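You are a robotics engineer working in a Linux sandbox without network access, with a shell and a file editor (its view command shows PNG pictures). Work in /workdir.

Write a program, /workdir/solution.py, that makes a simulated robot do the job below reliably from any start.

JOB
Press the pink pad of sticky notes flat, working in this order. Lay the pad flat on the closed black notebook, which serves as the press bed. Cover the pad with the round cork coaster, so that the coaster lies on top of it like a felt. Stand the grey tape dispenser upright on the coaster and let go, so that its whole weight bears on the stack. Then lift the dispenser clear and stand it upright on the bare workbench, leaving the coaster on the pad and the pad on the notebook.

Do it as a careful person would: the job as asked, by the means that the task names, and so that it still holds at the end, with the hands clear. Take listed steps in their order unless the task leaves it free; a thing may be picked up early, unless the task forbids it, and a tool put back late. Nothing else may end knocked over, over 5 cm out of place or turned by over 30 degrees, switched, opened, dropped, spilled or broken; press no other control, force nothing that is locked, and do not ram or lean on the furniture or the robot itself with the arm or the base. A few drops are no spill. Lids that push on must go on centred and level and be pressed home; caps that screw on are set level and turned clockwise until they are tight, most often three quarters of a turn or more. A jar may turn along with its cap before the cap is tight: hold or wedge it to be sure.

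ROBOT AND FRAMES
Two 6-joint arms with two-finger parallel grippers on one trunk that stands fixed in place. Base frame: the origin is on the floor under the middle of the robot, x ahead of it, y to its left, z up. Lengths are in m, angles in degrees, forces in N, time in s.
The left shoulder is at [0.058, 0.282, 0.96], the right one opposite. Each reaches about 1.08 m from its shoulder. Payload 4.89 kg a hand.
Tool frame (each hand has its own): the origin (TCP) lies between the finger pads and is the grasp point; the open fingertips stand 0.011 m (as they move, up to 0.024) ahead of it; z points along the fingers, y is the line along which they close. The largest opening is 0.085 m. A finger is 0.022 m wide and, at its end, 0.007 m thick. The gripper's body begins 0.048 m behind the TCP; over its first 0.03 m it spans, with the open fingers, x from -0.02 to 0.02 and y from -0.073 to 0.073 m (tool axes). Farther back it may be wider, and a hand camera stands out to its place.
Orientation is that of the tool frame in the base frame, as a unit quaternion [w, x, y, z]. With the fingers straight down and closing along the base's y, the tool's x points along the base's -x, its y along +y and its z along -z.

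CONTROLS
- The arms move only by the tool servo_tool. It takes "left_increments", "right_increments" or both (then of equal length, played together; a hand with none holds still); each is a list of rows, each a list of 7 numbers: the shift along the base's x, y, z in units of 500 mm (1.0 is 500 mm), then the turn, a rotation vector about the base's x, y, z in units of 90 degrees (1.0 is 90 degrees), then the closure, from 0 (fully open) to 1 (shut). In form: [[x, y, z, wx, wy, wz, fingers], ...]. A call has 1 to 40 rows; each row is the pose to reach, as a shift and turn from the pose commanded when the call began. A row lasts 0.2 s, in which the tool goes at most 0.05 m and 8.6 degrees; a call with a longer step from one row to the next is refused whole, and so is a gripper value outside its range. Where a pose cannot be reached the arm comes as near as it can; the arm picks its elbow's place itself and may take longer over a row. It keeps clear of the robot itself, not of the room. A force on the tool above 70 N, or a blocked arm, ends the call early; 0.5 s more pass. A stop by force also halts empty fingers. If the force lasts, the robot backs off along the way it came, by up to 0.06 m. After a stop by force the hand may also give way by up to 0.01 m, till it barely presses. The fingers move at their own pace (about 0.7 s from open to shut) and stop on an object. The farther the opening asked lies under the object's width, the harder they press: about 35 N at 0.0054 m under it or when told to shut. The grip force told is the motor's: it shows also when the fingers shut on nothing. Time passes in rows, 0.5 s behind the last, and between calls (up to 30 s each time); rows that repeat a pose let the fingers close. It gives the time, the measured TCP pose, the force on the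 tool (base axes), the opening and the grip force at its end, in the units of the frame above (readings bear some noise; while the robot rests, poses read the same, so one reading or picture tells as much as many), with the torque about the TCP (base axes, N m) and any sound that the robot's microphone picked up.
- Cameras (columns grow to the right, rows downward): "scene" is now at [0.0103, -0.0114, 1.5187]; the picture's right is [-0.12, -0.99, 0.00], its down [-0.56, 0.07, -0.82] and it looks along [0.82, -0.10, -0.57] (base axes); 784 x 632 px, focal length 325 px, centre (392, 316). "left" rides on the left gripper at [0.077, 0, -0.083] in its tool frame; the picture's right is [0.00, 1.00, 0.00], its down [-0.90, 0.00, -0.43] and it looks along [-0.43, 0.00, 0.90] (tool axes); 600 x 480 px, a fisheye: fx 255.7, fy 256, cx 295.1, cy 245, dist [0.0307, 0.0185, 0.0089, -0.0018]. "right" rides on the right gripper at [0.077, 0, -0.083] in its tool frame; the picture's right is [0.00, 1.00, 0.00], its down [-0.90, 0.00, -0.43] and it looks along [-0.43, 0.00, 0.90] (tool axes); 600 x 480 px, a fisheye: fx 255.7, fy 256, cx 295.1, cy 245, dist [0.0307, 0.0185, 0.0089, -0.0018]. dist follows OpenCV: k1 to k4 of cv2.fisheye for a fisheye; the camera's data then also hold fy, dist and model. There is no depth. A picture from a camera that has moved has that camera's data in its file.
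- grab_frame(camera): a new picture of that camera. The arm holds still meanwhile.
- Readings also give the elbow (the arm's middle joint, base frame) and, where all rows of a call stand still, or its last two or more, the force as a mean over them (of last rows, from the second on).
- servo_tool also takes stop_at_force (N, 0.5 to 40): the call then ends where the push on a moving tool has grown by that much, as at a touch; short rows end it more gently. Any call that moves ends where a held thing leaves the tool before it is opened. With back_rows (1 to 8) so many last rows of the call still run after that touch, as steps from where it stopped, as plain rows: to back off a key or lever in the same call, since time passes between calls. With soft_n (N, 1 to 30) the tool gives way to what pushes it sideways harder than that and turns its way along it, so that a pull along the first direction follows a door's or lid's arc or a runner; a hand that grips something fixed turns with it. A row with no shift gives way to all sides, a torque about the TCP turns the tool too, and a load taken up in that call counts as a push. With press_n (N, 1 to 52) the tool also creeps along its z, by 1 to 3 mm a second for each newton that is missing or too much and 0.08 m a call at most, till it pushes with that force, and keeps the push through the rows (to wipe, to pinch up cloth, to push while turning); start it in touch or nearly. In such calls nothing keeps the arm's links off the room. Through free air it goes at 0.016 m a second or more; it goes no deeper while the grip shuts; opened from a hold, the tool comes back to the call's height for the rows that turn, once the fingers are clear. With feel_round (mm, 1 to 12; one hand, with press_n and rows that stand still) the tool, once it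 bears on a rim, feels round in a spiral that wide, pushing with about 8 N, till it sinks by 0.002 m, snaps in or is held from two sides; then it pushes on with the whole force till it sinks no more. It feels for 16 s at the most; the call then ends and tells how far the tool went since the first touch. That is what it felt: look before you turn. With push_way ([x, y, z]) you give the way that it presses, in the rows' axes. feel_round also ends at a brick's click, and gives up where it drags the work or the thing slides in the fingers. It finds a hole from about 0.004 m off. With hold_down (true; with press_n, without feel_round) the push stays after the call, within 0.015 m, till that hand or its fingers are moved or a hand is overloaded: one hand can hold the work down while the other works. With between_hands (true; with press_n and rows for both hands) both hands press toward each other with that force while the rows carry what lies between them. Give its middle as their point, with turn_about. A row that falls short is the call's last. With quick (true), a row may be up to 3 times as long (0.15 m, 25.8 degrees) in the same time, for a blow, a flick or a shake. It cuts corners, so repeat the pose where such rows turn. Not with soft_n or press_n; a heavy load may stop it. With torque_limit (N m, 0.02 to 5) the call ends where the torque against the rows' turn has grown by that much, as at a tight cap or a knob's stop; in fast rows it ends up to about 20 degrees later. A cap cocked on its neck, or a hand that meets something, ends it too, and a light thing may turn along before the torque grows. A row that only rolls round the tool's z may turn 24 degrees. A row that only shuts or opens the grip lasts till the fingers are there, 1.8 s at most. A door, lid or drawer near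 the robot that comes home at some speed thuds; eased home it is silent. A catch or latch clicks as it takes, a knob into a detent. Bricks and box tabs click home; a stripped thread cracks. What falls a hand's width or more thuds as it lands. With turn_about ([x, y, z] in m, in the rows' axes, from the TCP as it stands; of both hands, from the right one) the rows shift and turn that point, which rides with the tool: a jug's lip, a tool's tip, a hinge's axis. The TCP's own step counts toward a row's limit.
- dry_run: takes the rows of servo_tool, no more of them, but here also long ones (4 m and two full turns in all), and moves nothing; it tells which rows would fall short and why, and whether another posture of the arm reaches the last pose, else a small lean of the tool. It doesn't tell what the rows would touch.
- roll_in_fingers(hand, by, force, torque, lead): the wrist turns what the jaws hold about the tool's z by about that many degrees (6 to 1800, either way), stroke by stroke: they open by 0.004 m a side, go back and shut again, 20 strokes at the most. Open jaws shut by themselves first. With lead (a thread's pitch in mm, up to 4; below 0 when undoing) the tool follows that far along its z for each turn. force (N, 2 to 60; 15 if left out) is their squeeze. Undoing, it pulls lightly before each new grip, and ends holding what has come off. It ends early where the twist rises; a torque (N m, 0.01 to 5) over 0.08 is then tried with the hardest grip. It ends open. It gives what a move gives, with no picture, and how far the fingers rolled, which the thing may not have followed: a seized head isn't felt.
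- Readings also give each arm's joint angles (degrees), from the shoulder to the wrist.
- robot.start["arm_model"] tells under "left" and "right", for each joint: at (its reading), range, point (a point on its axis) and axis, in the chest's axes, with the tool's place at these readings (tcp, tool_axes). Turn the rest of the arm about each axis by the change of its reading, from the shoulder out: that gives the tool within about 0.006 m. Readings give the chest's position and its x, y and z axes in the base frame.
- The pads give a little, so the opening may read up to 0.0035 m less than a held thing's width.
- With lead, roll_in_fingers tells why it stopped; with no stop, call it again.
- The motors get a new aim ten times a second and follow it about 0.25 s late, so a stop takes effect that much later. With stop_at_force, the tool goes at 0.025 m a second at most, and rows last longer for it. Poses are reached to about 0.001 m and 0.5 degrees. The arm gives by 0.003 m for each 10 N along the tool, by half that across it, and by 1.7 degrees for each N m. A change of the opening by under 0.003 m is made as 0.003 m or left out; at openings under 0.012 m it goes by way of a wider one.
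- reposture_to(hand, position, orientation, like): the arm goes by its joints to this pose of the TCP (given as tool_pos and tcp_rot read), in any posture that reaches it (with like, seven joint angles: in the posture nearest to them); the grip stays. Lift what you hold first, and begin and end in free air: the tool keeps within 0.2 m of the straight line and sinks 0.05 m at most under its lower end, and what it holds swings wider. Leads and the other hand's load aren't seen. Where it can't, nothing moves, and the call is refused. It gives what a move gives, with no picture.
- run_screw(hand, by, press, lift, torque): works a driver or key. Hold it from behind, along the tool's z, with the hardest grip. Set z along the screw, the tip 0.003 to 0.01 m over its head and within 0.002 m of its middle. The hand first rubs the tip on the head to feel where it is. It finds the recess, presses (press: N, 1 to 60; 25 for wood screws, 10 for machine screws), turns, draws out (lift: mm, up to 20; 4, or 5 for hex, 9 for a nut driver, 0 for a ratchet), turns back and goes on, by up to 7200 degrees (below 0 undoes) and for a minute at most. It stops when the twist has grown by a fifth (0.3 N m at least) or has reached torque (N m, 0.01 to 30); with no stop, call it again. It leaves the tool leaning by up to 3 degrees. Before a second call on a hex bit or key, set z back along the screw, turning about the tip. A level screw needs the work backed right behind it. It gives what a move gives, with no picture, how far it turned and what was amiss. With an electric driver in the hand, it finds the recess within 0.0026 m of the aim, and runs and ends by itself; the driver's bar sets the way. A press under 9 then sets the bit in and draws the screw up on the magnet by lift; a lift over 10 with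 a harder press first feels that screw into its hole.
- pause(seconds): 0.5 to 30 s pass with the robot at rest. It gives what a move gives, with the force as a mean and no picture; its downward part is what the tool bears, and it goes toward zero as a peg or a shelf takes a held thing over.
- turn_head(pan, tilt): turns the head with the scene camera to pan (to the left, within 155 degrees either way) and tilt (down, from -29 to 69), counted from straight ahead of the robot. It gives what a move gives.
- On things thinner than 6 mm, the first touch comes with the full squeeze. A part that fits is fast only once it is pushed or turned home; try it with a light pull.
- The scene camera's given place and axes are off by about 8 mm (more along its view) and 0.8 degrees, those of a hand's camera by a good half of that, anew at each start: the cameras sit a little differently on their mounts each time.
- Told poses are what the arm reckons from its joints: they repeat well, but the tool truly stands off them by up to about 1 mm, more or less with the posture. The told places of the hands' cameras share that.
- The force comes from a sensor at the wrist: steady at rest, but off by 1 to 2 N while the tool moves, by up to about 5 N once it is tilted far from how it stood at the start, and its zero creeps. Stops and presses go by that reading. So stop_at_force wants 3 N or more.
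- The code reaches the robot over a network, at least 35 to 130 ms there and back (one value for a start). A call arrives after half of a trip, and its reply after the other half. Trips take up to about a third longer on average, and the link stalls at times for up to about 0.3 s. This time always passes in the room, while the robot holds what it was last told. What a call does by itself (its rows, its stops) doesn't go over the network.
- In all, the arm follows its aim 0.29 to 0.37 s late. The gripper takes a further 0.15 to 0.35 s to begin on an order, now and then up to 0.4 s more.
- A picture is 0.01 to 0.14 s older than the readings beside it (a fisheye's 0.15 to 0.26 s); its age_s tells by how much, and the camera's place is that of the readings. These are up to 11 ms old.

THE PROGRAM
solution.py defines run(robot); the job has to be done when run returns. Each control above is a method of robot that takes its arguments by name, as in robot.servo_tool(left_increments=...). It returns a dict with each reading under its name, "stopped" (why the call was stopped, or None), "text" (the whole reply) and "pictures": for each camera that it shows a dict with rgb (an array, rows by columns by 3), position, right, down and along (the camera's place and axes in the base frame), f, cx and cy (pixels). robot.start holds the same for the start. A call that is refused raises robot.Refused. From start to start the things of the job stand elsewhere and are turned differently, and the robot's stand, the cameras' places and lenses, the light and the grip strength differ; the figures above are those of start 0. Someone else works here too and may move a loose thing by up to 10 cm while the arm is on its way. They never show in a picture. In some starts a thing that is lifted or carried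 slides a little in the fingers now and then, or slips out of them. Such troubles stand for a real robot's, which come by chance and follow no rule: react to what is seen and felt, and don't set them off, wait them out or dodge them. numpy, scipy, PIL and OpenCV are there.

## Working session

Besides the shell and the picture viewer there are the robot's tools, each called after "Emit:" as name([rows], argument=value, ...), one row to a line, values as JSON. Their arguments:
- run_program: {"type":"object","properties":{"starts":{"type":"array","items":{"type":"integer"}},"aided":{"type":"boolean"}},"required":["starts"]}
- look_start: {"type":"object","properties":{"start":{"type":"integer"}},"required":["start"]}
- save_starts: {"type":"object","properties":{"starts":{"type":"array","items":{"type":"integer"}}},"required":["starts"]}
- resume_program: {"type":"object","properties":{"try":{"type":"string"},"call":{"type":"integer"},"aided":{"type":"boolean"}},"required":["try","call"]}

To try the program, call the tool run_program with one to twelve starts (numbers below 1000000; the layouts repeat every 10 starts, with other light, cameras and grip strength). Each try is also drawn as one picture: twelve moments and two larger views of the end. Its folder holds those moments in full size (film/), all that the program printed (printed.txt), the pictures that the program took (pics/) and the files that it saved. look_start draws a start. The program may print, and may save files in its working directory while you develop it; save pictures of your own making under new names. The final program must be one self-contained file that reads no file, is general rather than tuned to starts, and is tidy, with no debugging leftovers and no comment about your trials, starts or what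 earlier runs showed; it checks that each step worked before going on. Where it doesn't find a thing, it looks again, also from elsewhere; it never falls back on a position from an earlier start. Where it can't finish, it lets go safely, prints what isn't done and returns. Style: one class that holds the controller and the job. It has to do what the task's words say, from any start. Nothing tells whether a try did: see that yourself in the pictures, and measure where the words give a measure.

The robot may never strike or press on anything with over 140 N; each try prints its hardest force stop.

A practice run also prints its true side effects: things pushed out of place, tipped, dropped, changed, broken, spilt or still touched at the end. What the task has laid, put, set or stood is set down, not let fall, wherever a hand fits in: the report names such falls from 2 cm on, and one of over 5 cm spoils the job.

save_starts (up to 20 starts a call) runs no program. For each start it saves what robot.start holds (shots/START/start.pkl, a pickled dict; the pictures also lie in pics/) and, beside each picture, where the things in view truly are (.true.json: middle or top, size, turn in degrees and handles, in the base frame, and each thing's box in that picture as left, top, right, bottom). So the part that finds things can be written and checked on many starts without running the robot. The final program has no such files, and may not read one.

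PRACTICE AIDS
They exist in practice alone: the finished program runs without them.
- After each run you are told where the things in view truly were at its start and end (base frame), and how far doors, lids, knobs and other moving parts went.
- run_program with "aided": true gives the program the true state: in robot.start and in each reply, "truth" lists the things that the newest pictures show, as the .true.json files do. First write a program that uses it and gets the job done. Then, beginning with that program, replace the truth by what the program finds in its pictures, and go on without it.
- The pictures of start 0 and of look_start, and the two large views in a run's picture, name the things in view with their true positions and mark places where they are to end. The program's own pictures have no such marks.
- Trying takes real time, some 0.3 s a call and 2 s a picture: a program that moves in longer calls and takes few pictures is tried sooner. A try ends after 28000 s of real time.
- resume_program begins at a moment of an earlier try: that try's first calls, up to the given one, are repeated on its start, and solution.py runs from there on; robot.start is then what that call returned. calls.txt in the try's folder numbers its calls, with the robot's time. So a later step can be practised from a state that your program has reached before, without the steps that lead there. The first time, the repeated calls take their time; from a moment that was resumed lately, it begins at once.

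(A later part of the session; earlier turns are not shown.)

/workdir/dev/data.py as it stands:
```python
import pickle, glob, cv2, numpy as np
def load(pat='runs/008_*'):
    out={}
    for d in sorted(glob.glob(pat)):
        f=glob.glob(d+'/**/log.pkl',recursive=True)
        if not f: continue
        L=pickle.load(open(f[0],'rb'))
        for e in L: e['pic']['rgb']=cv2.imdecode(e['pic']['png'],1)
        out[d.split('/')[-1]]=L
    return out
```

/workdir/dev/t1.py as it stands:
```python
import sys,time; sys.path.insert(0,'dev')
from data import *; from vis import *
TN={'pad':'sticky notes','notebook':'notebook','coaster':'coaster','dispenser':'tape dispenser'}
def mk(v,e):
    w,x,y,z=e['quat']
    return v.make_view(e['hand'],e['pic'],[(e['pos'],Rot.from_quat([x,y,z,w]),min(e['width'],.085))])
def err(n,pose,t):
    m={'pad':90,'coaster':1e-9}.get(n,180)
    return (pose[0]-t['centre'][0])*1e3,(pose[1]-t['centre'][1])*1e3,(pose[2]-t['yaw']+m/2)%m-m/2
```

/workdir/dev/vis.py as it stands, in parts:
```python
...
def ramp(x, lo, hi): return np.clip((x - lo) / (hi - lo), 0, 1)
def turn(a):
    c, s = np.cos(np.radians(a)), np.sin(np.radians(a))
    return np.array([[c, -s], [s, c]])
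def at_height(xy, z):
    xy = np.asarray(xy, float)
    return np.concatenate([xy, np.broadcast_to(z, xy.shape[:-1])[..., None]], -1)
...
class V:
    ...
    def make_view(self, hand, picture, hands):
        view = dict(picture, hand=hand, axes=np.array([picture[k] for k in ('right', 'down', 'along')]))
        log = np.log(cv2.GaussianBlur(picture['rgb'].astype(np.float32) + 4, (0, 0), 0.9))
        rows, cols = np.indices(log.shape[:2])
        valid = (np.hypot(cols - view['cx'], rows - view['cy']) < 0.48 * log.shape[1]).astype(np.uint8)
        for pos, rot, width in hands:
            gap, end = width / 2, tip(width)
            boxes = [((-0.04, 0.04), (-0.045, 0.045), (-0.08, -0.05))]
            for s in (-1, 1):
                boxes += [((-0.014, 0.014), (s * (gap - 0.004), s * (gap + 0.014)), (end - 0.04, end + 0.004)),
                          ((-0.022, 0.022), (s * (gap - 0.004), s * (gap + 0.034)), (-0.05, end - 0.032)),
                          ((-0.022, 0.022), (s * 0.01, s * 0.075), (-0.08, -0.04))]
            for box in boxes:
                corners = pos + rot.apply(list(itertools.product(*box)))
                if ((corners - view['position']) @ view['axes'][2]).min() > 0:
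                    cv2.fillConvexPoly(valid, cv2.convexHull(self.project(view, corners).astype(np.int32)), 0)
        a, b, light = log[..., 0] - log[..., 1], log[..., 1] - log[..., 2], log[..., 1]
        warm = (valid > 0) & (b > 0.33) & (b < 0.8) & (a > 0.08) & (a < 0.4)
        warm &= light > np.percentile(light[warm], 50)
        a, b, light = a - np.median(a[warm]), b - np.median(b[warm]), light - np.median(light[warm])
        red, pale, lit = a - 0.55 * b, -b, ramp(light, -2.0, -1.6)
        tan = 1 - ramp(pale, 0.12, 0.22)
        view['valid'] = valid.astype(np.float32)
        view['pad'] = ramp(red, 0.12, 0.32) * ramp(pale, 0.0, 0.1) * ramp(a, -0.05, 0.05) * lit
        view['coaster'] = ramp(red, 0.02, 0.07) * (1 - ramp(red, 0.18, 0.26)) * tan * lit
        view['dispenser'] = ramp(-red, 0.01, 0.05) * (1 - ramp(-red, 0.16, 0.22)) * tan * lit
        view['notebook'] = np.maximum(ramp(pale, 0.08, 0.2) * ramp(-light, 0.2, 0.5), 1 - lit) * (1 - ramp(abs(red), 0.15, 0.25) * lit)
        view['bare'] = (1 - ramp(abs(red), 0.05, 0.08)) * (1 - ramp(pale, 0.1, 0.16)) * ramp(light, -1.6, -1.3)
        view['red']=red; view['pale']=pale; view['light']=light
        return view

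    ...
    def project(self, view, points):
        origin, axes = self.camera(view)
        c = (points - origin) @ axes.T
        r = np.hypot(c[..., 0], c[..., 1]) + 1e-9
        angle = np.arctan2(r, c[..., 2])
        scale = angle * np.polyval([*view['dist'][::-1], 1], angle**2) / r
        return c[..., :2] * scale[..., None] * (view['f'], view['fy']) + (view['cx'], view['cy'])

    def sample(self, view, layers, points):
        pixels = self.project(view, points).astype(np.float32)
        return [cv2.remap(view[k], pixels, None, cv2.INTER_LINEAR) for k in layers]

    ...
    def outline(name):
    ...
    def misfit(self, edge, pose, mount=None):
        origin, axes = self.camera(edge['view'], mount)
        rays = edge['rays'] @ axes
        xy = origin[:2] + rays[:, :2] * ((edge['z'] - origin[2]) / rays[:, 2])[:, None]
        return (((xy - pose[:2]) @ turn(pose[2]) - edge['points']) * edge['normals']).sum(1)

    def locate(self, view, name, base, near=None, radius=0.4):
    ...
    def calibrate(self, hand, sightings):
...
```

View /workdir/dev/a.png

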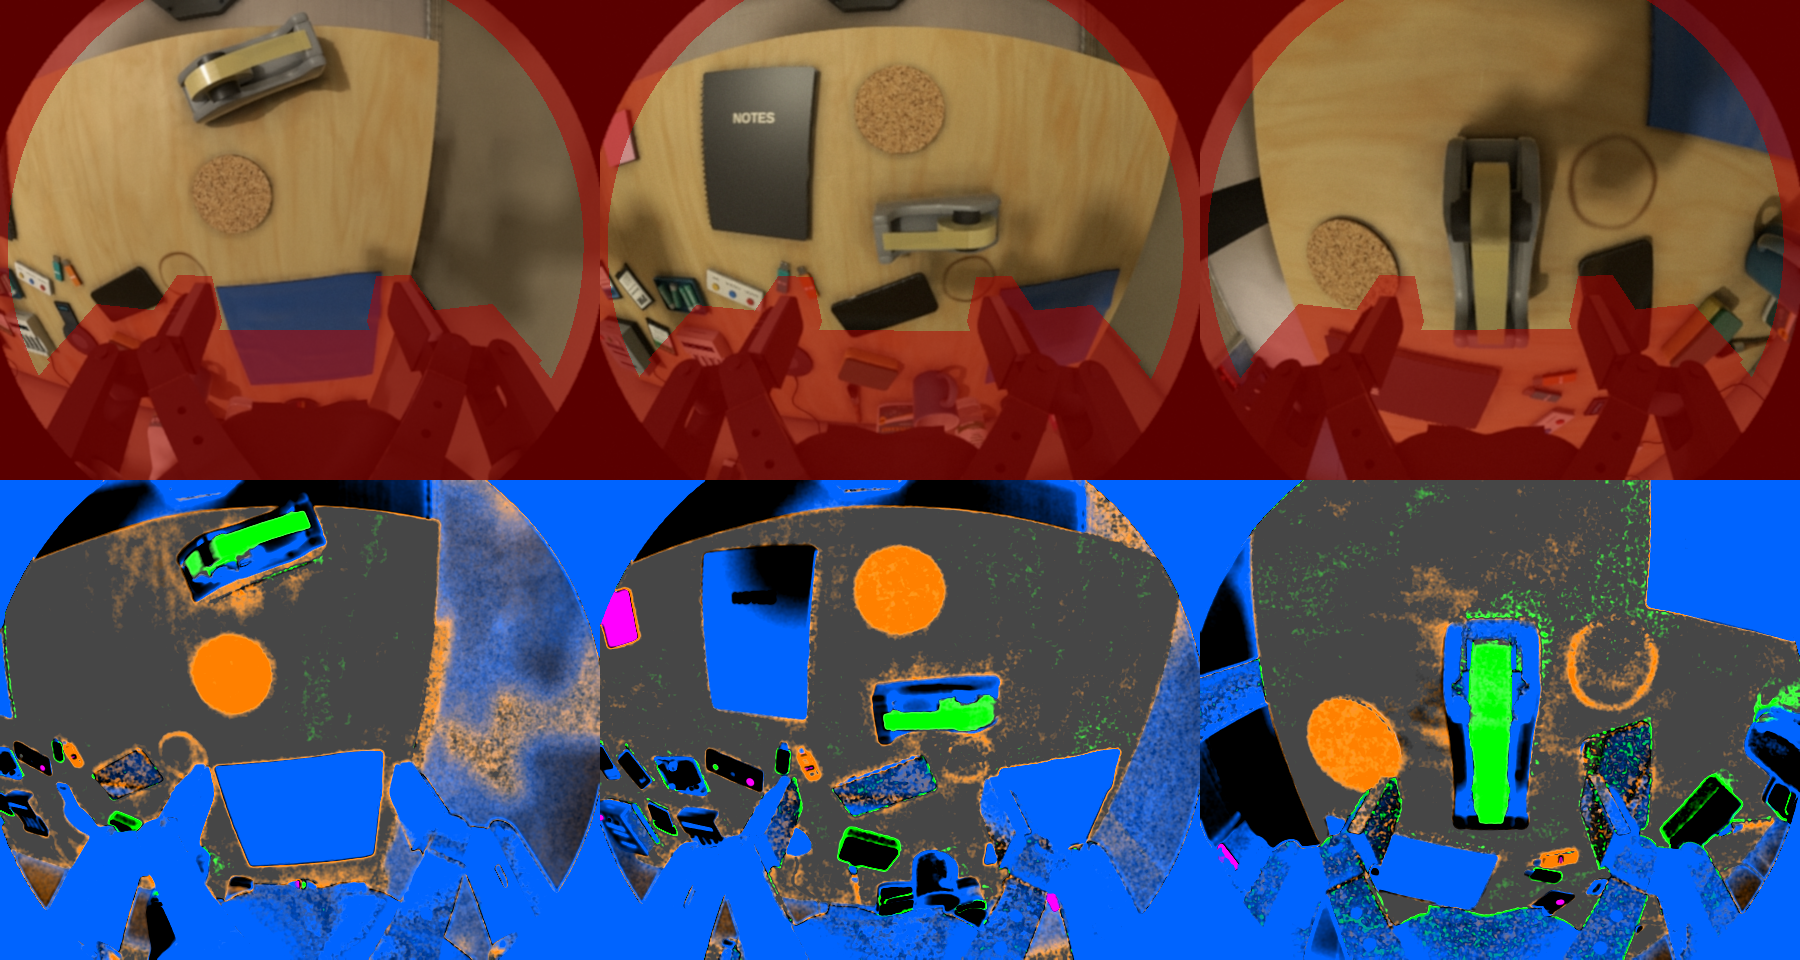

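```bash
cd /workdir; python3 - <<'E'
s=open('dev/vis.py').read()
s=s.replace("boxes = [((-0.04, 0.04), (-0.045, 0.045), (-0.08, -0.05))]","boxes = [((-0.024, 0.024), (-0.075, 0.075), (-0.08, -0.045))]")
s=s.replace("""((-0.022, 0.022), (s * (gap - 0.004), s * (gap + 0.034)), (-0.05, end - 0.032)),
                          ((-0.022, 0.022), (s * 0.01, s * 0.075), (-0.08, -0.04))]""","""((-0.02, 0.02), (s * (gap - 0.008), s * (gap + 0.034)), (-0.05, end - 0.034))]""")
s=s.replace("np.maximum(ramp(pale, 0.08, 0.2) * ramp(-light, 0.2, 0.5), 1 - lit) * (1 - ramp(abs(red), 0.15, 0.25) * lit)","np.maximum(ramp(pale, 0.08, 0.2) * ramp(-light, -0.2, 0.1), ramp(-light, 1.3, 1.6)) * (1 - ramp(pale, 0.55, 0.7)) * (1 - ramp(abs(red), 0.15, 0.25) * lit)")
open('dev/vis.py','w').write(s)
E
cat > dev/t2.py <<'E'
exec(open('dev/t1.py').read())
D=load()
np.set_printoptions(precision=1,suppress=True,linewidth=200)
t0=time.time()
res={n:[] for n in TN}
for k,L in D.items():
    v=V()
    for i,e in enumerate(L):
        w=mk(v,e)
        for n in TN:
            t=e['truth'].get(TN[n])
            r=v.locate(w,n,0.76)
            er=err(n,r['pose'],t)
            d=np.linalg.norm(np.array(t['centre'][:2])-w['position'][:2])
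            res[n].append((int(k[9:]),i,r['score'],r['n'],r['bias']*1e3,*er,d))
print(time.time()-t0)
pickle.dump(res,open('dev/res.pkl','wb'))
for n in TN:
    A=np.array(res[n]); ok=np.hypot(A[:,5],A[:,6])<25
    print(n,'true',ok.sum(),'score pct',np.percentile(A[ok,2]*100,[0,5,25,50]),'n',np.percentile(A[ok,3],[0,5,25,50]),'err',np.percentile(np.hypot(A[ok,5],A[ok,6]),[50,90,100]),'yaw',np.percentile(abs(A[ok,7]),[50,90,100]),'bias',np.percentile(A[ok,4],[5,50,95]))
    F=A[~ok]; F=F[np.argsort(-F[:,2])][:6]; F[:,2]*=100; F[:,8]*=100; print(F)
E
python3 dev/t2.py
```

```text
46.81621074676514
pad true 91 score pct [33.4 92.3 98.2 99.6] n [ 0.  42.  70.5 72. ] err [ 4.4 10.3 24.5] yaw [0.4 2.  5. ] bias [-1.3  0.2  1.9]
[[ 14.   10.   90.9  14.    0.    1.   28.    0.5  43. ]
 [  7.    2.   44.4   9.    0.   -3.3  28.7   2.6  43.2]
 [ 17.    2.   43.6   6.    0.4  -3.8  28.7   8.8  43.2]
 [ 10.    2.    7.6   4.    0.1 120.3 312.8 -32.1  52.4]
 [  7.   10.    7.2   0.    0.   10.6  54.2  -2.   43.8]
 [ 13.    2.    7.    5.   -0.  189.4 322.1 -26.5  51.7]]
notebook true 87 score pct [49.1 73.1 93.7 96.3] n [ 9.  20.3 33.  44. ] err [ 6.9 18.7 24.7] yaw [0.4 1.2 4.1] bias [-2.8 -0.7  0.4]
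[[  18.     1.    87.7   24.    -0.    -1.5  -25.8    0.2   43.5]
 [  10.    14.    81.5    7.    -0.7 -199.8  477.7   16.5   55.4]
 [   9.    14.    78.2   22.     0.  -236.2  363.7   -0.4   43.3]
 [  15.    11.    78.2    0.     0.  -197.8  287.   -50.    34.8]
 [  19.    14.    77.5   19.     0.  -237.9  362.7    0.2   43.4]
 [  10.     0.    77.5   16.     0.    -9.5   28.    -0.1   42.8]]
coaster true 116 score pct [39.6 89.4 94.6 97.1] n [ 6.  40.8 60.  72. ] err [ 4.4  8.9 15.8] yaw [0. 0. 0.] bias [-2.6 -0.3  0.9]
[[  17.     7.    39.6    4.    -1.3 -322.7 -183.8   -0.    48.5]
 [  10.    14.    38.    11.    -0.2  152.7  368.5    0.    31.5]
 [  11.     7.    34.6    6.    -3.3 -319.5 -284.7   -0.    57.9]
 [   7.     7.    32.9    0.     0.  -308.4 -168.7   -0.    48.5]
 [  13.     7.    32.6    0.     0.  -372.3 -455.6   -0.    76.2]
 [   9.    14.    31.     1.     2.6 -273.   269.9   -0.    26.8]]
dispenser true 75 score pct [38.5 63.9 81.4 88.9] n [ 7.  19.7 35.5 46. ] err [ 9.8 20.5 23.5] yaw [ 1.2 12.7 20.3] bias [-0.7  0.2  1. ]
[[   16.     12.     84.6    29.      0.1   -12.2    25.2     6.      6.8]
 [   19.      3.     80.6    29.      1.6    16.6   -23.4   -22.1    39.2]
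 [   11.      2.     74.8    20.      0.9    28.8     0.    -40.     36.2]
 [    9.      6.     67.8    33.      0.8   194.6  -937.    -34.5    53. ]
 [   12.      3.     66.5    13.      0.     -9.8   -72.4    -5.6    44.9]
 [   14.      6.     66.5    32.      0.2   186.9 -1005.3     7.7    68.1]]
```

```bash
cd /workdir; cat > dev/t3.py <<'E'
exec(open('dev/t1.py').read())
D=load()
ims=[]
import ast
for k,i,n in ast.literal_eval(sys.argv[1]):
    v=V(); e=D[f'008_start{k}'][i]; w=mk(v,e); r=v.locate(w,n,0.76)
    rgb=w['rgb'][:,:,::-1].copy()
    if r:
        pts,_=v.outline(n); q=v.project(w,at_height(r['pose'][:2]+pts@turn(r['pose'][2]).T,0.76+MARK[n][3]))
        for x in q: cv2.circle(rgb,tuple(x.round().astype(int)),1,(0,0,255),-1)
    cv2.putText(rgb,f'{k} {i} {n}',(5,20),0,.6,(0,255,255),2); ims.append(rgb)
while len(ims)%3: ims.append(ims[0]*0)
cv2.imwrite('dev/a.png',np.vstack([np.hstack(ims[i:i+3]) for i in range(0,len(ims),3)]))
E
python3 dev/t3.py "[(10,14,'notebook'),(9,14,'notebook'),(15,11,'notebook'),(16,12,'dispenser'),(9,6,'dispenser'),(14,6,'dispenser')]"
```

```text
(no output)
```

View /workdir/dev/a.png

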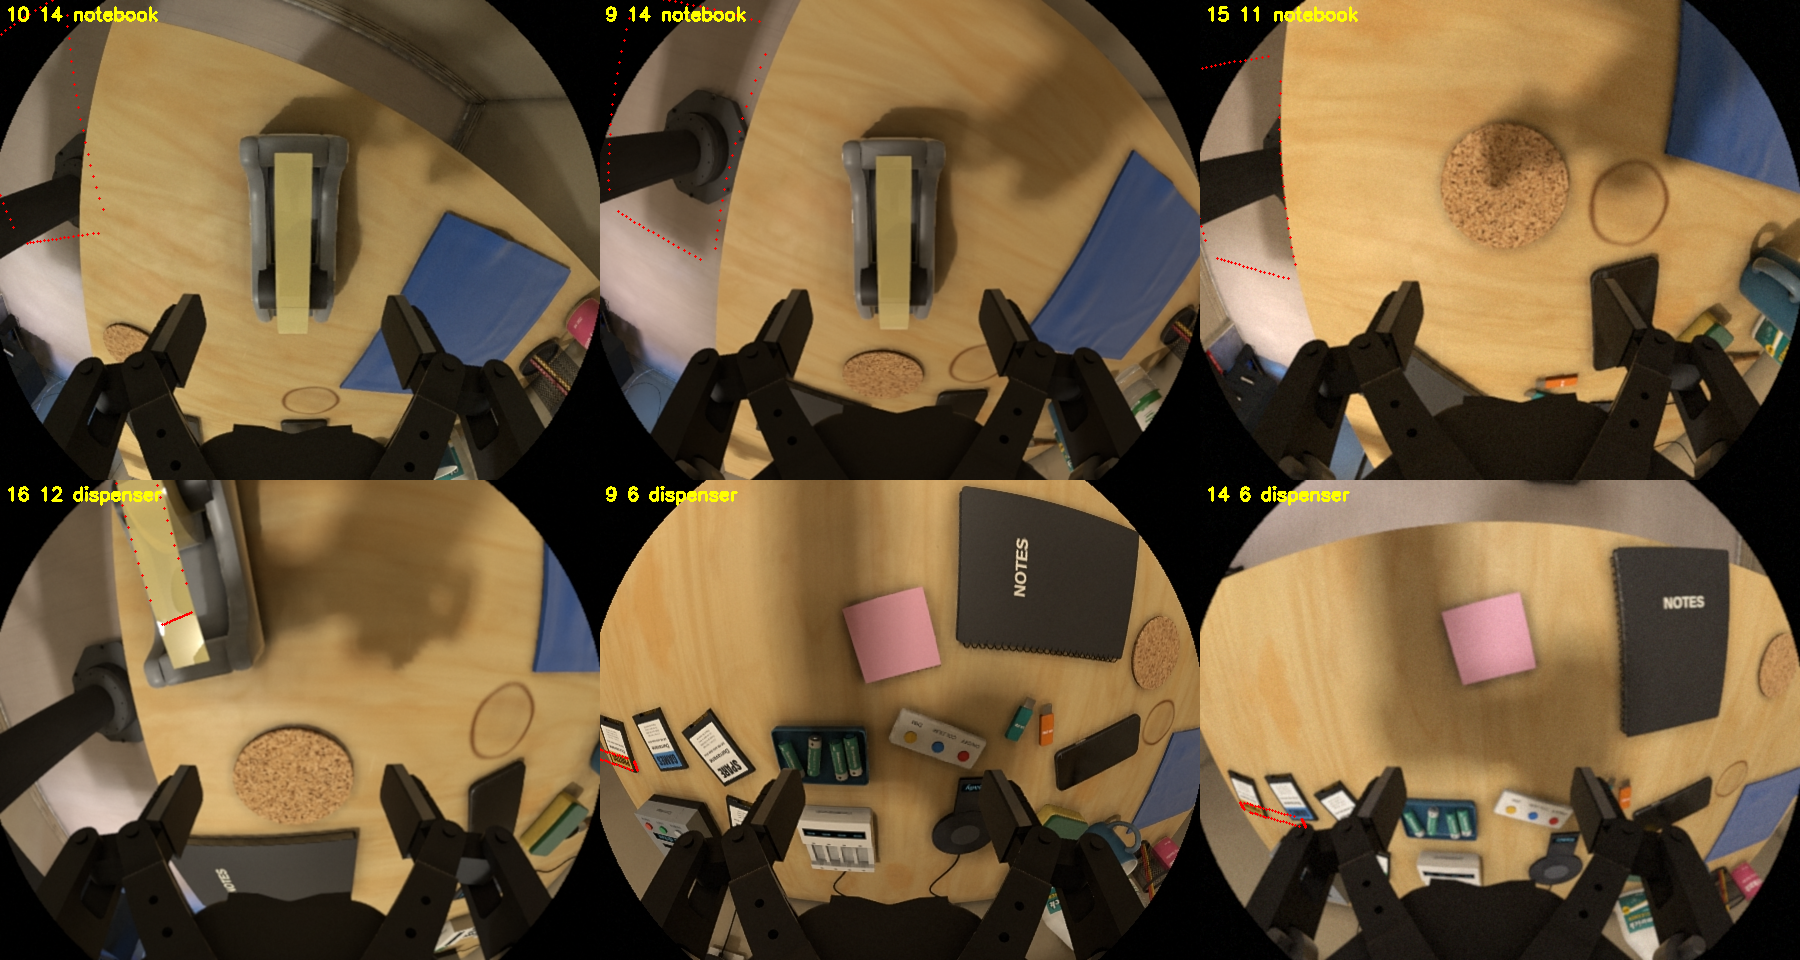

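```bash
cd /workdir; cat > dev/t4.py <<'E'
exec(open('dev/t1.py').read())
D=load()
np.set_printoptions(precision=1,suppress=True,linewidth=220)
for k,L in D.items():
    v=V(); W=[mk(v,e) for e in L]
    o=k[9:].rjust(2)
    for h,n,cal,ev in (('right','pad',(5,6,7),((8,'pad'),(6,'pad'),(1,'pad'),(4,'notebook'))),('left','coaster',(9,10,11),((12,'coaster'),(10,'coaster'),(13,'dispenser'),(14,'dispenser')))):
        for it in range(2):
            S=[v.locate(W[i],n,0.76,L[i]['truth'][TN[n]]['centre'],0.03) for i in cal]
            x,m=v.calibrate(h,S)
        o+=f' |{h[0]} t{x[:3]*1e3} r{np.degrees(x[3:6])} b{x[9]*1e3:.1f} m{m:.2f}'
        for i,nn in ev:
            t=L[i]['truth'][TN[nn]]; r=v.locate(W[i],nn,0.76,t['centre'],0.03)
            o+=' %s(%.1f %.1f %.0f)'%(nn[0],*err(nn,r['pose'],t))
        o+='\n  '
    print(o.rstrip())
E
python3 dev/t4.py
```

```text
10 |r t[ 3.7 -2.1  3.5] r[ 0.1 -0.1 -0. ] b0.4 m0.10 p(0.5 -0.0 0) p(1.0 -0.6 -0) p(1.8 -0.2 -0) n(2.2 0.4 -0)
   |l t[ 1.  -2.   3.1] r[0.4 0.  0.1] b-0.3 m0.41 c(-0.6 -0.7 -0) c(-1.0 -1.5 -0) d(-5.0 9.9 0) d(-1.3 0.3 -0)
11 |r t[ 2.8 -0.9 -1.7] r[-0.  -0.3  0.1] b0.7 m0.13 p(0.2 0.6 0) p(0.1 -0.3 0) p(-0.4 -0.1 0) n(-1.7 -2.4 1)
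   |l t[-3.7 -2.  -3.8] r[ 0.1  0.2 -0. ] b0.3 m0.40 c(-0.0 1.0 -0) c(-0.1 0.1 -0) d(-0.2 0.3 -0) d(-1.1 1.5 0)
12 |r t[-1.   8.9 -0.3] r[ 0.2 -0.3 -0.4] b0.5 m0.12 p(-0.2 -0.4 -0) p(-0.1 -0.8 -0) p(0.1 -0.8 -0) n(-0.9 1.6 1)
   |l t[ 5.9  1.7 -3.4] r[0.2 0.1 0.2] b-0.9 m0.44 c(1.3 1.7 -0) c(1.8 -0.1 0) d(2.1 -0.6 0) d(0.6 16.3 0)
13 |r t[-0.9 -2.4  8. ] r[-0.  -0.2 -0.1] b0.6 m0.14 p(-0.6 -0.6 -0) p(-0.4 -0.7 -0) p(-0.4 -0.9 0) n(-2.6 -2.4 0)
   |l t[-2.4  3.6 -1. ] r[ 0.   0.  -0.1] b-1.4 m0.42 c(-0.3 1.5 -0) c(-0.2 -0.7 -0) d(0.8 0.1 1) d(-4.4 14.8 1)
14 |r t[ 2.1  0.8 -6.1] r[ 0.2 -0.5 -0.3] b0.6 m0.21 p(-0.2 -1.2 -0) p(0.1 -0.7 -0) p(-0.6 1.4 -0) n(-3.6 1.5 -0)
   |l t[  1.1  -2.2 -13.3] r[0.1 0.1 0.2] b-0.4 m0.32 c(0.1 0.9 0) c(0.1 0.4 0) d(0.7 1.4 0) d(-2.6 -7.7 -0)
15 |r t[ 1.8 -3.6 -3. ] r[ 0.3 -0.2 -0.2] b0.4 m0.20 p(-1.0 -0.7 1) p(-0.2 -0.5 -0) p(-0.2 -0.9 -1) n(-1.0 0.4 -2)
   |l t[-5.4  5.6 -2.8] r[-0.3  0.2 -0.1] b-0.7 m0.57 c(-0.4 1.3 0) c(0.1 -0.2 0) d(-15.7 1.0 1) d(-1.0 0.5 1)
16 |r t[ 1.5 -2.9  2.4] r[ 0.1 -0.   0.1] b0.2 m0.07 p(0.9 -1.6 -0) p(0.4 -0.9 -1) p(-0.1 -0.7 -1) n(-2.2 -1.5 -1)
   |l t[2.6 2.6 2. ] r[ 0.5 -0.2 -0.1] b-0.1 m0.27 c(1.0 0.8 0) c(1.0 0.9 -0) d(1.0 2.2 -0) d(1.8 -2.9 -0)
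17 |r t[-0.9 -6.9  4.2] r[ 0.5  0.  -0.1] b0.7 m0.21 p(0.4 -0.5 0) p(0.1 -0.9 -0) p(0.4 -0.4 -0) n(-0.6 1.0 -0)
   |l t[ 2.8 -3.3 -0.9] r[ 0.5 -0.2  0. ] b-1.3 m0.33 c(0.2 -2.0 -0) c(-0.3 -0.6 0) d(0.3 -0.2 -2) d(0.4 -2.1 -0)
18 |r t[ 5.5 -4.8  0.9] r[ 0.  -0.2 -0.1] b0.3 m0.17 p(0.1 0.2 -0) p(-0.5 -0.5 -0) p(-1.5 -1.3 -0) n(-1.7 -2.3 -1)
   |l t[-2.5 -1.5 -6.2] r[-0.   0.2 -0.1] b-0.2 m0.38 c(0.9 0.4 0) c(-0.1 0.3 -0) d(2.3 2.4 0) d(-1.2 0.3 1)
19 |r t[0.4 3.1 1.6] r[-0.1 -0.2  0. ] b0.4 m0.13 p(0.1 -0.8 0) p(0.3 -0.4 -0) p(1.3 0.4 0) n(-1.0 -0.2 1)
   |l t[-2.7  1.3  3.9] r[ 0.1  0.1 -0.1] b-0.0 m0.27 c(1.0 0.4 0) c(0.8 -1.0 -0) d(-3.1 10.5 2) d(-5.0 12.8 0)
 7 |r t[ 0.9  1.8 -1.2] r[ 0.  -0.3  0.1] b0.7 m0.18 p(0.2 0.6 -0) p(0.3 0.2 -0) p(0.6 0.5 -0) n(-1.1 1.6 0)
   |l t[0.7 1.3 0.3] r[ 0.3 -0.1  0.2] b-0.9 m0.29 c(1.0 0.0 -0) c(0.3 1.0 -0) d(1.4 -4.3 -1) d(1.8 -2.4 -1)
 9 |r t[1.9 0.3 2.5] r[ 0.5 -0.   0.1] b0.2 m0.15 p(-0.5 -0.0 -0) p(-0.1 0.1 -0) p(-0.0 -0.2 0) n(-1.2 0.2 1)
   |l t[ -0.1  -6.3 -14. ] r[ 2.2 -0.1 -0.5] b1.1 m0.55 c(-2.0 -6.3 -0) c(-0.9 -1.2 -0) d(-6.3 8.3 1) d(-4.7 5.8 -1)
```

```bash
cd /workdir; python3 - <<'E'
exec(open('dev/t1.py').read())
D=load('runs/008_start9')
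for i,e in enumerate(D['008_start9']): print(i,e['truth']['coaster']['centre'],e['truth']['tape dispenser']['centre'],e['pos'])
E
python3 dev/t3.py "[(9,9,'coaster'),(9,10,'coaster'),(9,11,'coaster'),(12,14,'dispenser'),(13,14,'dispenser'),(19,13,'dispenser')]"
```

```text
0 [0.817, 0.094, 0.763] [0.745, 0.272, 0.796] [0.8001 0.3807 0.9796]
1 [0.817, 0.094, 0.763] [0.745, 0.272, 0.796] [ 0.8004 -0.4001  0.9795]
2 [0.817, 0.094, 0.763] [0.745, 0.272, 0.796] [0.7997 0.1    0.9798]
3 [0.817, 0.094, 0.763] [0.745, 0.272, 0.796] [ 0.7999 -0.1199  0.9797]
4 [0.817, 0.094, 0.763] [0.745, 0.272, 0.796] [ 0.7899 -0.0899  0.9003]
5 [0.817, 0.094, 0.763] [0.745, 0.272, 0.796] [ 0.8275 -0.2555  0.9   ]
6 [0.817, 0.094, 0.763] [0.745, 0.272, 0.796] [ 0.8773 -0.2557  0.9298]
7 [0.817, 0.094, 0.763] [0.745, 0.272, 0.796] [ 0.8321 -0.2263  0.8498]
8 [0.817, 0.094, 0.763] [0.745, 0.272, 0.796] [ 0.8272 -0.2558  0.7997]
9 [0.817, 0.094, 0.763] [0.745, 0.272, 0.796] [0.8168 0.0939 0.8997]
10 [0.817, 0.094, 0.763] [0.745, 0.272, 0.796] [0.8668 0.0941 0.9294]
11 [0.817, 0.094, 0.763] [0.745, 0.272, 0.796] [0.8222 0.065  0.8697]
12 [0.817, 0.094, 0.763] [0.745, 0.272, 0.796] [0.8172 0.1546 0.8498]
13 [0.817, 0.094, 0.763] [0.745, 0.272, 0.796] [0.7951 0.2718 0.9299]
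14 [0.817, 0.094, 0.763] [0.745, 0.272, 0.796] [0.745  0.2724 0.8695]
```

View /workdir/dev/a.png

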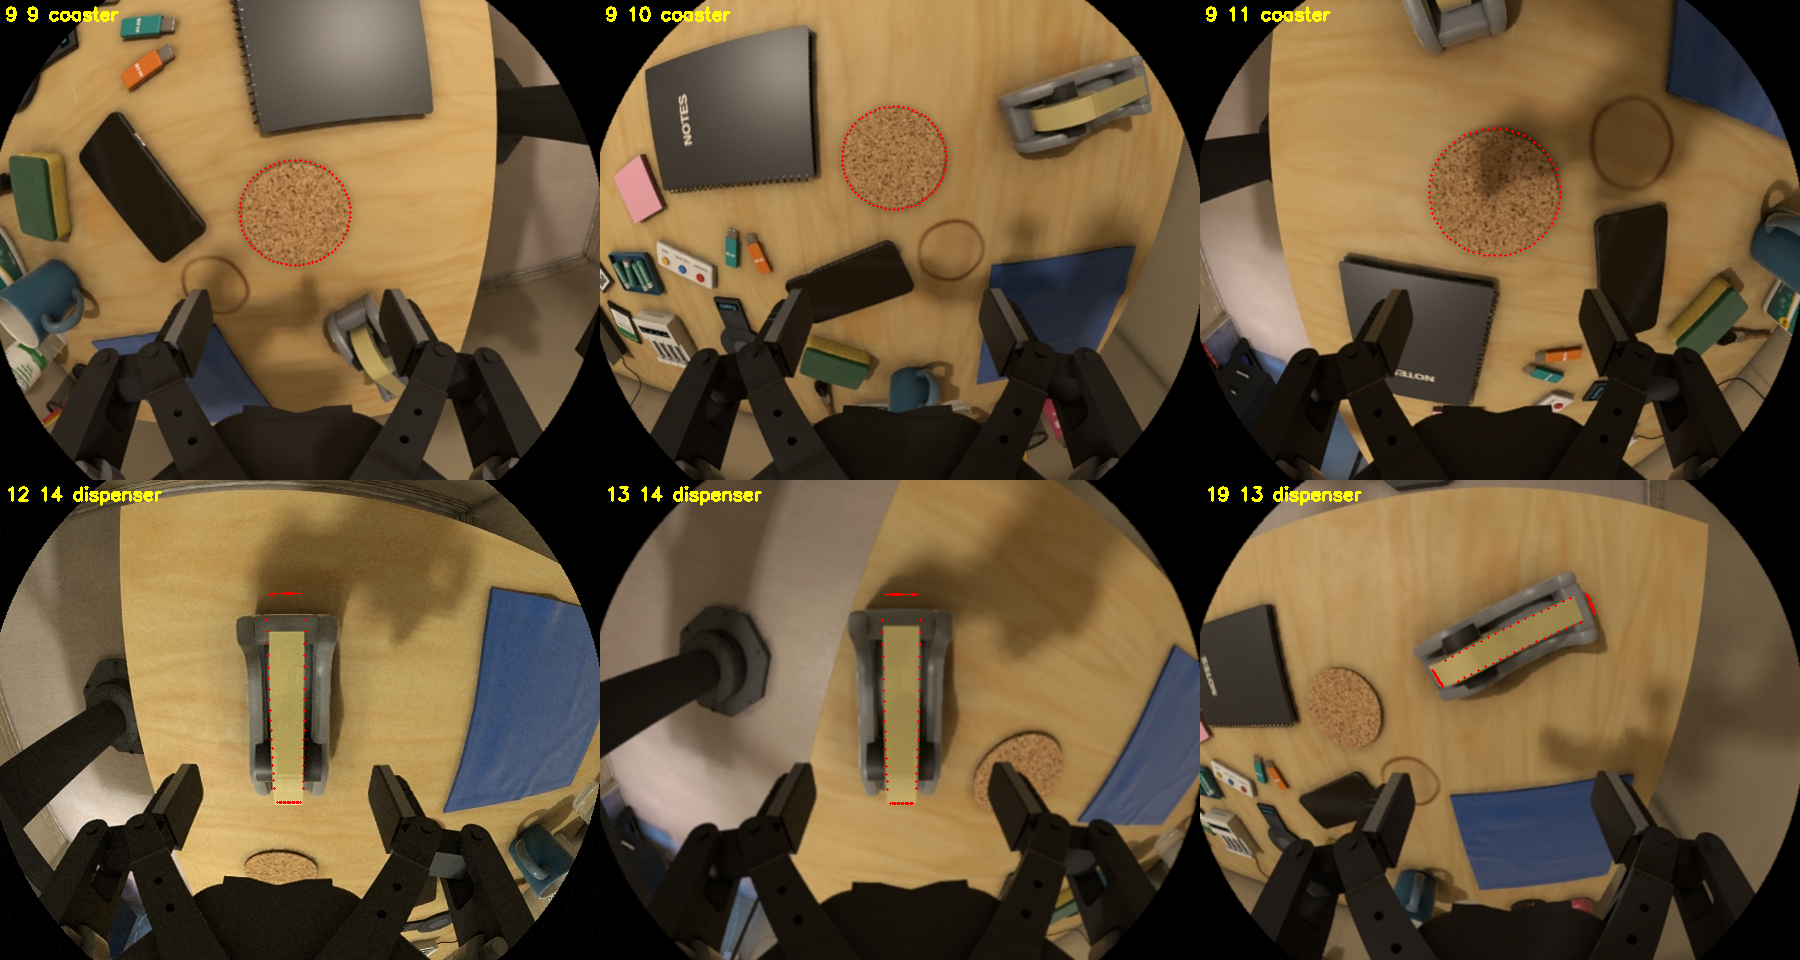

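```bash
cd /workdir; python3 - <<'E'
exec(open('dev/t1.py').read())
np.set_printoptions(precision=1,suppress=True,linewidth=220)
D=load()
# truth-based mount for the left camera from all coaster views, then per-view centre error and radius bias
for k,L in D.items():
    v=V(); idx=[0,2,9,10,11,12]; W={i:mk(v,L[i]) for i in idx}
    for it in range(2):
        S={i:v.locate(W[i],'coaster',0.76,L[i]['truth']['coaster']['centre'],0.03) for i in idx}
        S={i:s for i,s in S.items() if s['n']>30}
        f=lambda p: np.r_[np.concatenate([v.misfit(s['edge'],np.r_[L[i]['truth']['coaster']['centre'][:2],0],p[:6])-p[6] for i,s in S.items()])/0.003,p[:3]/.004,p[3:6]/.008,p[6]/.001]
        x=least_squares(f,np.zeros(7),x_scale=.001).x; v.mount['left']=x[:6]
    o=f'{k[9:]} t{x[:3]*1e3} r{np.degrees(x[3:6])} b{x[6]*1e3:.1f} '
    for i in S:
        r=v.locate(W[i],'coaster',0.76,L[i]['truth']['coaster']['centre'],0.03)
        o+=' %d(%.1f %.1f b%.1f)'%(i,*err('coaster',r['pose'],L[i]['truth']['coaster'])[:2],r['bias']*1e3)
    print(o)
E
```

```text
10 t[ 5.  -0.7  3.5] r[ 0.1  0.8 -0. ] b-1.2  0(-1.1 0.1 b1.6) 2(0.8 -1.4 b-0.2) 9(-1.6 -1.0 b0.2) 10(-0.7 -0.6 b0.2) 11(0.5 -1.7 b-0.2) 12(0.2 -1.2 b-0.2)
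11 t[-2.1  1.9 -1.9] r[-0.8  0.6  0.1] b-1.5  0(-0.5 0.2 b1.2) 2(-0.6 -0.5 b0.5) 9(-0.1 0.5 b0.2) 10(0.2 -0.1 b0.7) 11(0.2 -0.9 b-0.2) 12(0.2 0.5 b-0.7)
12 t[ 4.3  4.1 -6.4] r[-0.4 -0.3 -0. ] b-0.7  0(-0.5 1.2 b-1.2) 2(0.4 -0.1 b-0.4) 9(1.9 -0.7 b-0.5) 10(0.5 0.1 b-0.5) 11(1.3 0.1 b-0.0) 12(0.8 0.8 b-0.0)
13 t[-1.2  6.4 -1.4] r[-0.4  0.2  0.1] b-1.5  0(-0.4 -0.7 b1.2) 2(-0.2 -0.3 b-0.0) 9(-0.7 0.1 b0.9) 10(0.0 -0.3 b1.2) 11(0.6 -1.2 b1.2) 12(0.5 0.3 b0.9)
14 t[  0.2   0.  -12.3] r[-0.4 -0.1  0.2] b-0.5  0(-0.2 0.0 b-0.9) 2(0.1 0.2 b-0.9) 9(0.2 0.4 b-0.8) 10(0.3 0.2 b-0.5) 11(-0.1 -0.2 b-0.2) 12(-0.1 1.1 b0.0)
15 t[-6.9  6.8 -4. ] r[-0.5 -0.2  0. ] b-0.8  0(-0.2 0.1 b-0.2) 2(0.1 0.5 b0.7) 9(-0.2 0.3 b0.5) 10(-0.3 -0.0 b0.9) 11(0.1 -0.3 b0.7) 12(-0.2 0.4 b0.6)
16 t[1.2 4.1 1.4] r[ 0.1 -0.4 -0.2] b-0.1  0(0.0 -0.1 b-0.0) 2(0.2 0.4 b0.0) 9(1.4 0.4 b0.2) 10(0.3 0.5 b0.2) 11(0.3 0.9 b0.7) 12(0.3 0.9 b0.7)
17 t[ 2.9 -1.5  2.4] r[-0.1 -0.2 -0.1] b-1.0  0(0.1 0.3 b-1.4) 2(0.5 -0.2 b0.0) 9(-0.5 -1.0 b-0.2) 10(-0.2 -0.3 b0.0) 11(0.2 -0.7 b-0.0) 12(0.1 -0.6 b-1.2)
18 t[-2.6  1.  -4.8] r[-0.6  0.3 -0.4] b-1.6  0(-0.0 0.5 b0.5) 2(-0.4 -0.4 b0.5) 9(0.1 0.3 b0.0) 10(0.1 0.4 b0.7) 11(-0.0 -0.2 b-0.3) 12(0.3 0.2 b-0.9)
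19 t[-4.5  1.3  3. ] r[ 0.1 -0.4 -0.5] b-0.8  0(0.0 0.2 b-1.4) 2(0.1 -0.3 b-0.1) 9(0.5 -1.1 b0.5) 10(0.3 -0.3 b0.5) 11(0.9 -0.5 b0.2) 12(0.7 0.3 b0.2)
7 t[-0.1  3.2  3. ] r[-0.4 -0.1  0. ] b-0.6  0(0.2 0.2 b-1.2) 2(0.5 0.7 b-0.0) 9(1.1 0.4 b-0.0) 10(0.1 0.6 b-0.1) 11(0.0 0.7 b0.1) 12(0.2 0.7 b-0.9)
9 t[ 1.4 -1.8 -2. ] r[ 0.6 -0.  -0.1] b-0.4  0(0.0 0.6 b-0.9) 2(0.1 -1.0 b-0.0) 9(-2.1 -1.8 b-0.0) 10(0.2 -0.5 b-0.2) 11(0.4 -1.6 b-0.5) 12(-0.0 -0.1 b-0.2)
```

```bash
cd /workdir; python3 - <<'E'
exec(open('dev/t1.py').read())
np.set_printoptions(precision=1,suppress=True,linewidth=220)
D=load(); ims=[]
for k,L in D.items():
    v=V(); idx=[0,2,9,10,11,12]; W={i:mk(v,L[i]) for i in idx+[13,14]}
    for it in range(2):
        S={i:v.locate(W[i],'coaster',0.76,L[i]['truth']['coaster']['centre'],0.03) for i in idx}
        S={i:s for i,s in S.items() if s['n']>30}
        f=lambda p: np.r_[np.concatenate([v.misfit(s['edge'],np.r_[L[i]['truth']['coaster']['centre'][:2],0],p[:6])-p[6+j] for j,(i,s) in enumerate(S.items())])/0.003,p[:3]/.004,p[3:6]/.008,p[6:]/.001]
        x=least_squares(f,np.zeros(12),x_scale=.001).x; v.mount['left']=x[:6]
    row=[]
    for i in (13,14):
        t=L[i]['truth']['tape dispenser']
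        g=np.stack(np.meshgrid(np.arange(-100,100),np.arange(-45,45)),-1)*.001
        P=at_height(np.array(t['centre'][:2])+g@turn(t['yaw']).T,0.76+0.062)
        im,c=v.sample(W[i],('rgb','dispenser'),P)
        pr=c[38:52].mean(0)>.5; w=np.where(pr)[0]-100
        cam=(W[i]['position'][:2]-t['centre'][:2])@turn(t['yaw'])
        print(k[9:],i,w.min(),w.max(),cam*1e3,end=' | ')
        row.append(cv2.resize(im[:,:,::-1],None,fx=2,fy=2))
    print(); ims.append(np.hstack(row))
cv2.imwrite('dev/a.png',np.hstack([np.vstack(ims[:6]),np.vstack(ims[6:])]))
E
```

```text
10 13 -65 53 [-11.  -25.6] | 10 14 -67 54 [-77.2  -0.2] | 
11 13 -65 52 [-22.5 -16.8] | 11 14 -66 52 [-77.7  -0.6] | 
12 13 -65 54 [ -2.5 -26.1] | 12 14 -78 51 [-77.1   0.7] | 
13 13 -65 53 [-10.  -25.1] | 13 14 -67 50 [-77.8   0. ] | 
14 13 -63 53 [-5.5 26.4] | 14 14 -65 50 [-76.2   0.9] | 
15 13 -65 49 [-27.6  -1.3] | 15 14 -66 48 [-77.7  -1. ] | 
16 13 -64 54 [ 5.2 26.9] | 16 14 -61 61 [77.8 -0.5] | 
17 13 -64 53 [ 3.3 27.5] | 17 14 -61 76 [77.4  0. ] | 
18 13 -27 52 [-12.5  23.8] | 18 14 -65 49 [-75.5   0.8] | 
19 13 -64 54 [-11.8 -23.5] | 19 14 -66 52 [-77.2   0.4] | 
7 13 -64 53 [ 3.3 26.4] | 7 14 -60 76 [77.  -1.1] | 
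9 13 -63 52 [-11.3 -24.8] | 9 14 -65 49 [-76.6  -0.8] | 
```

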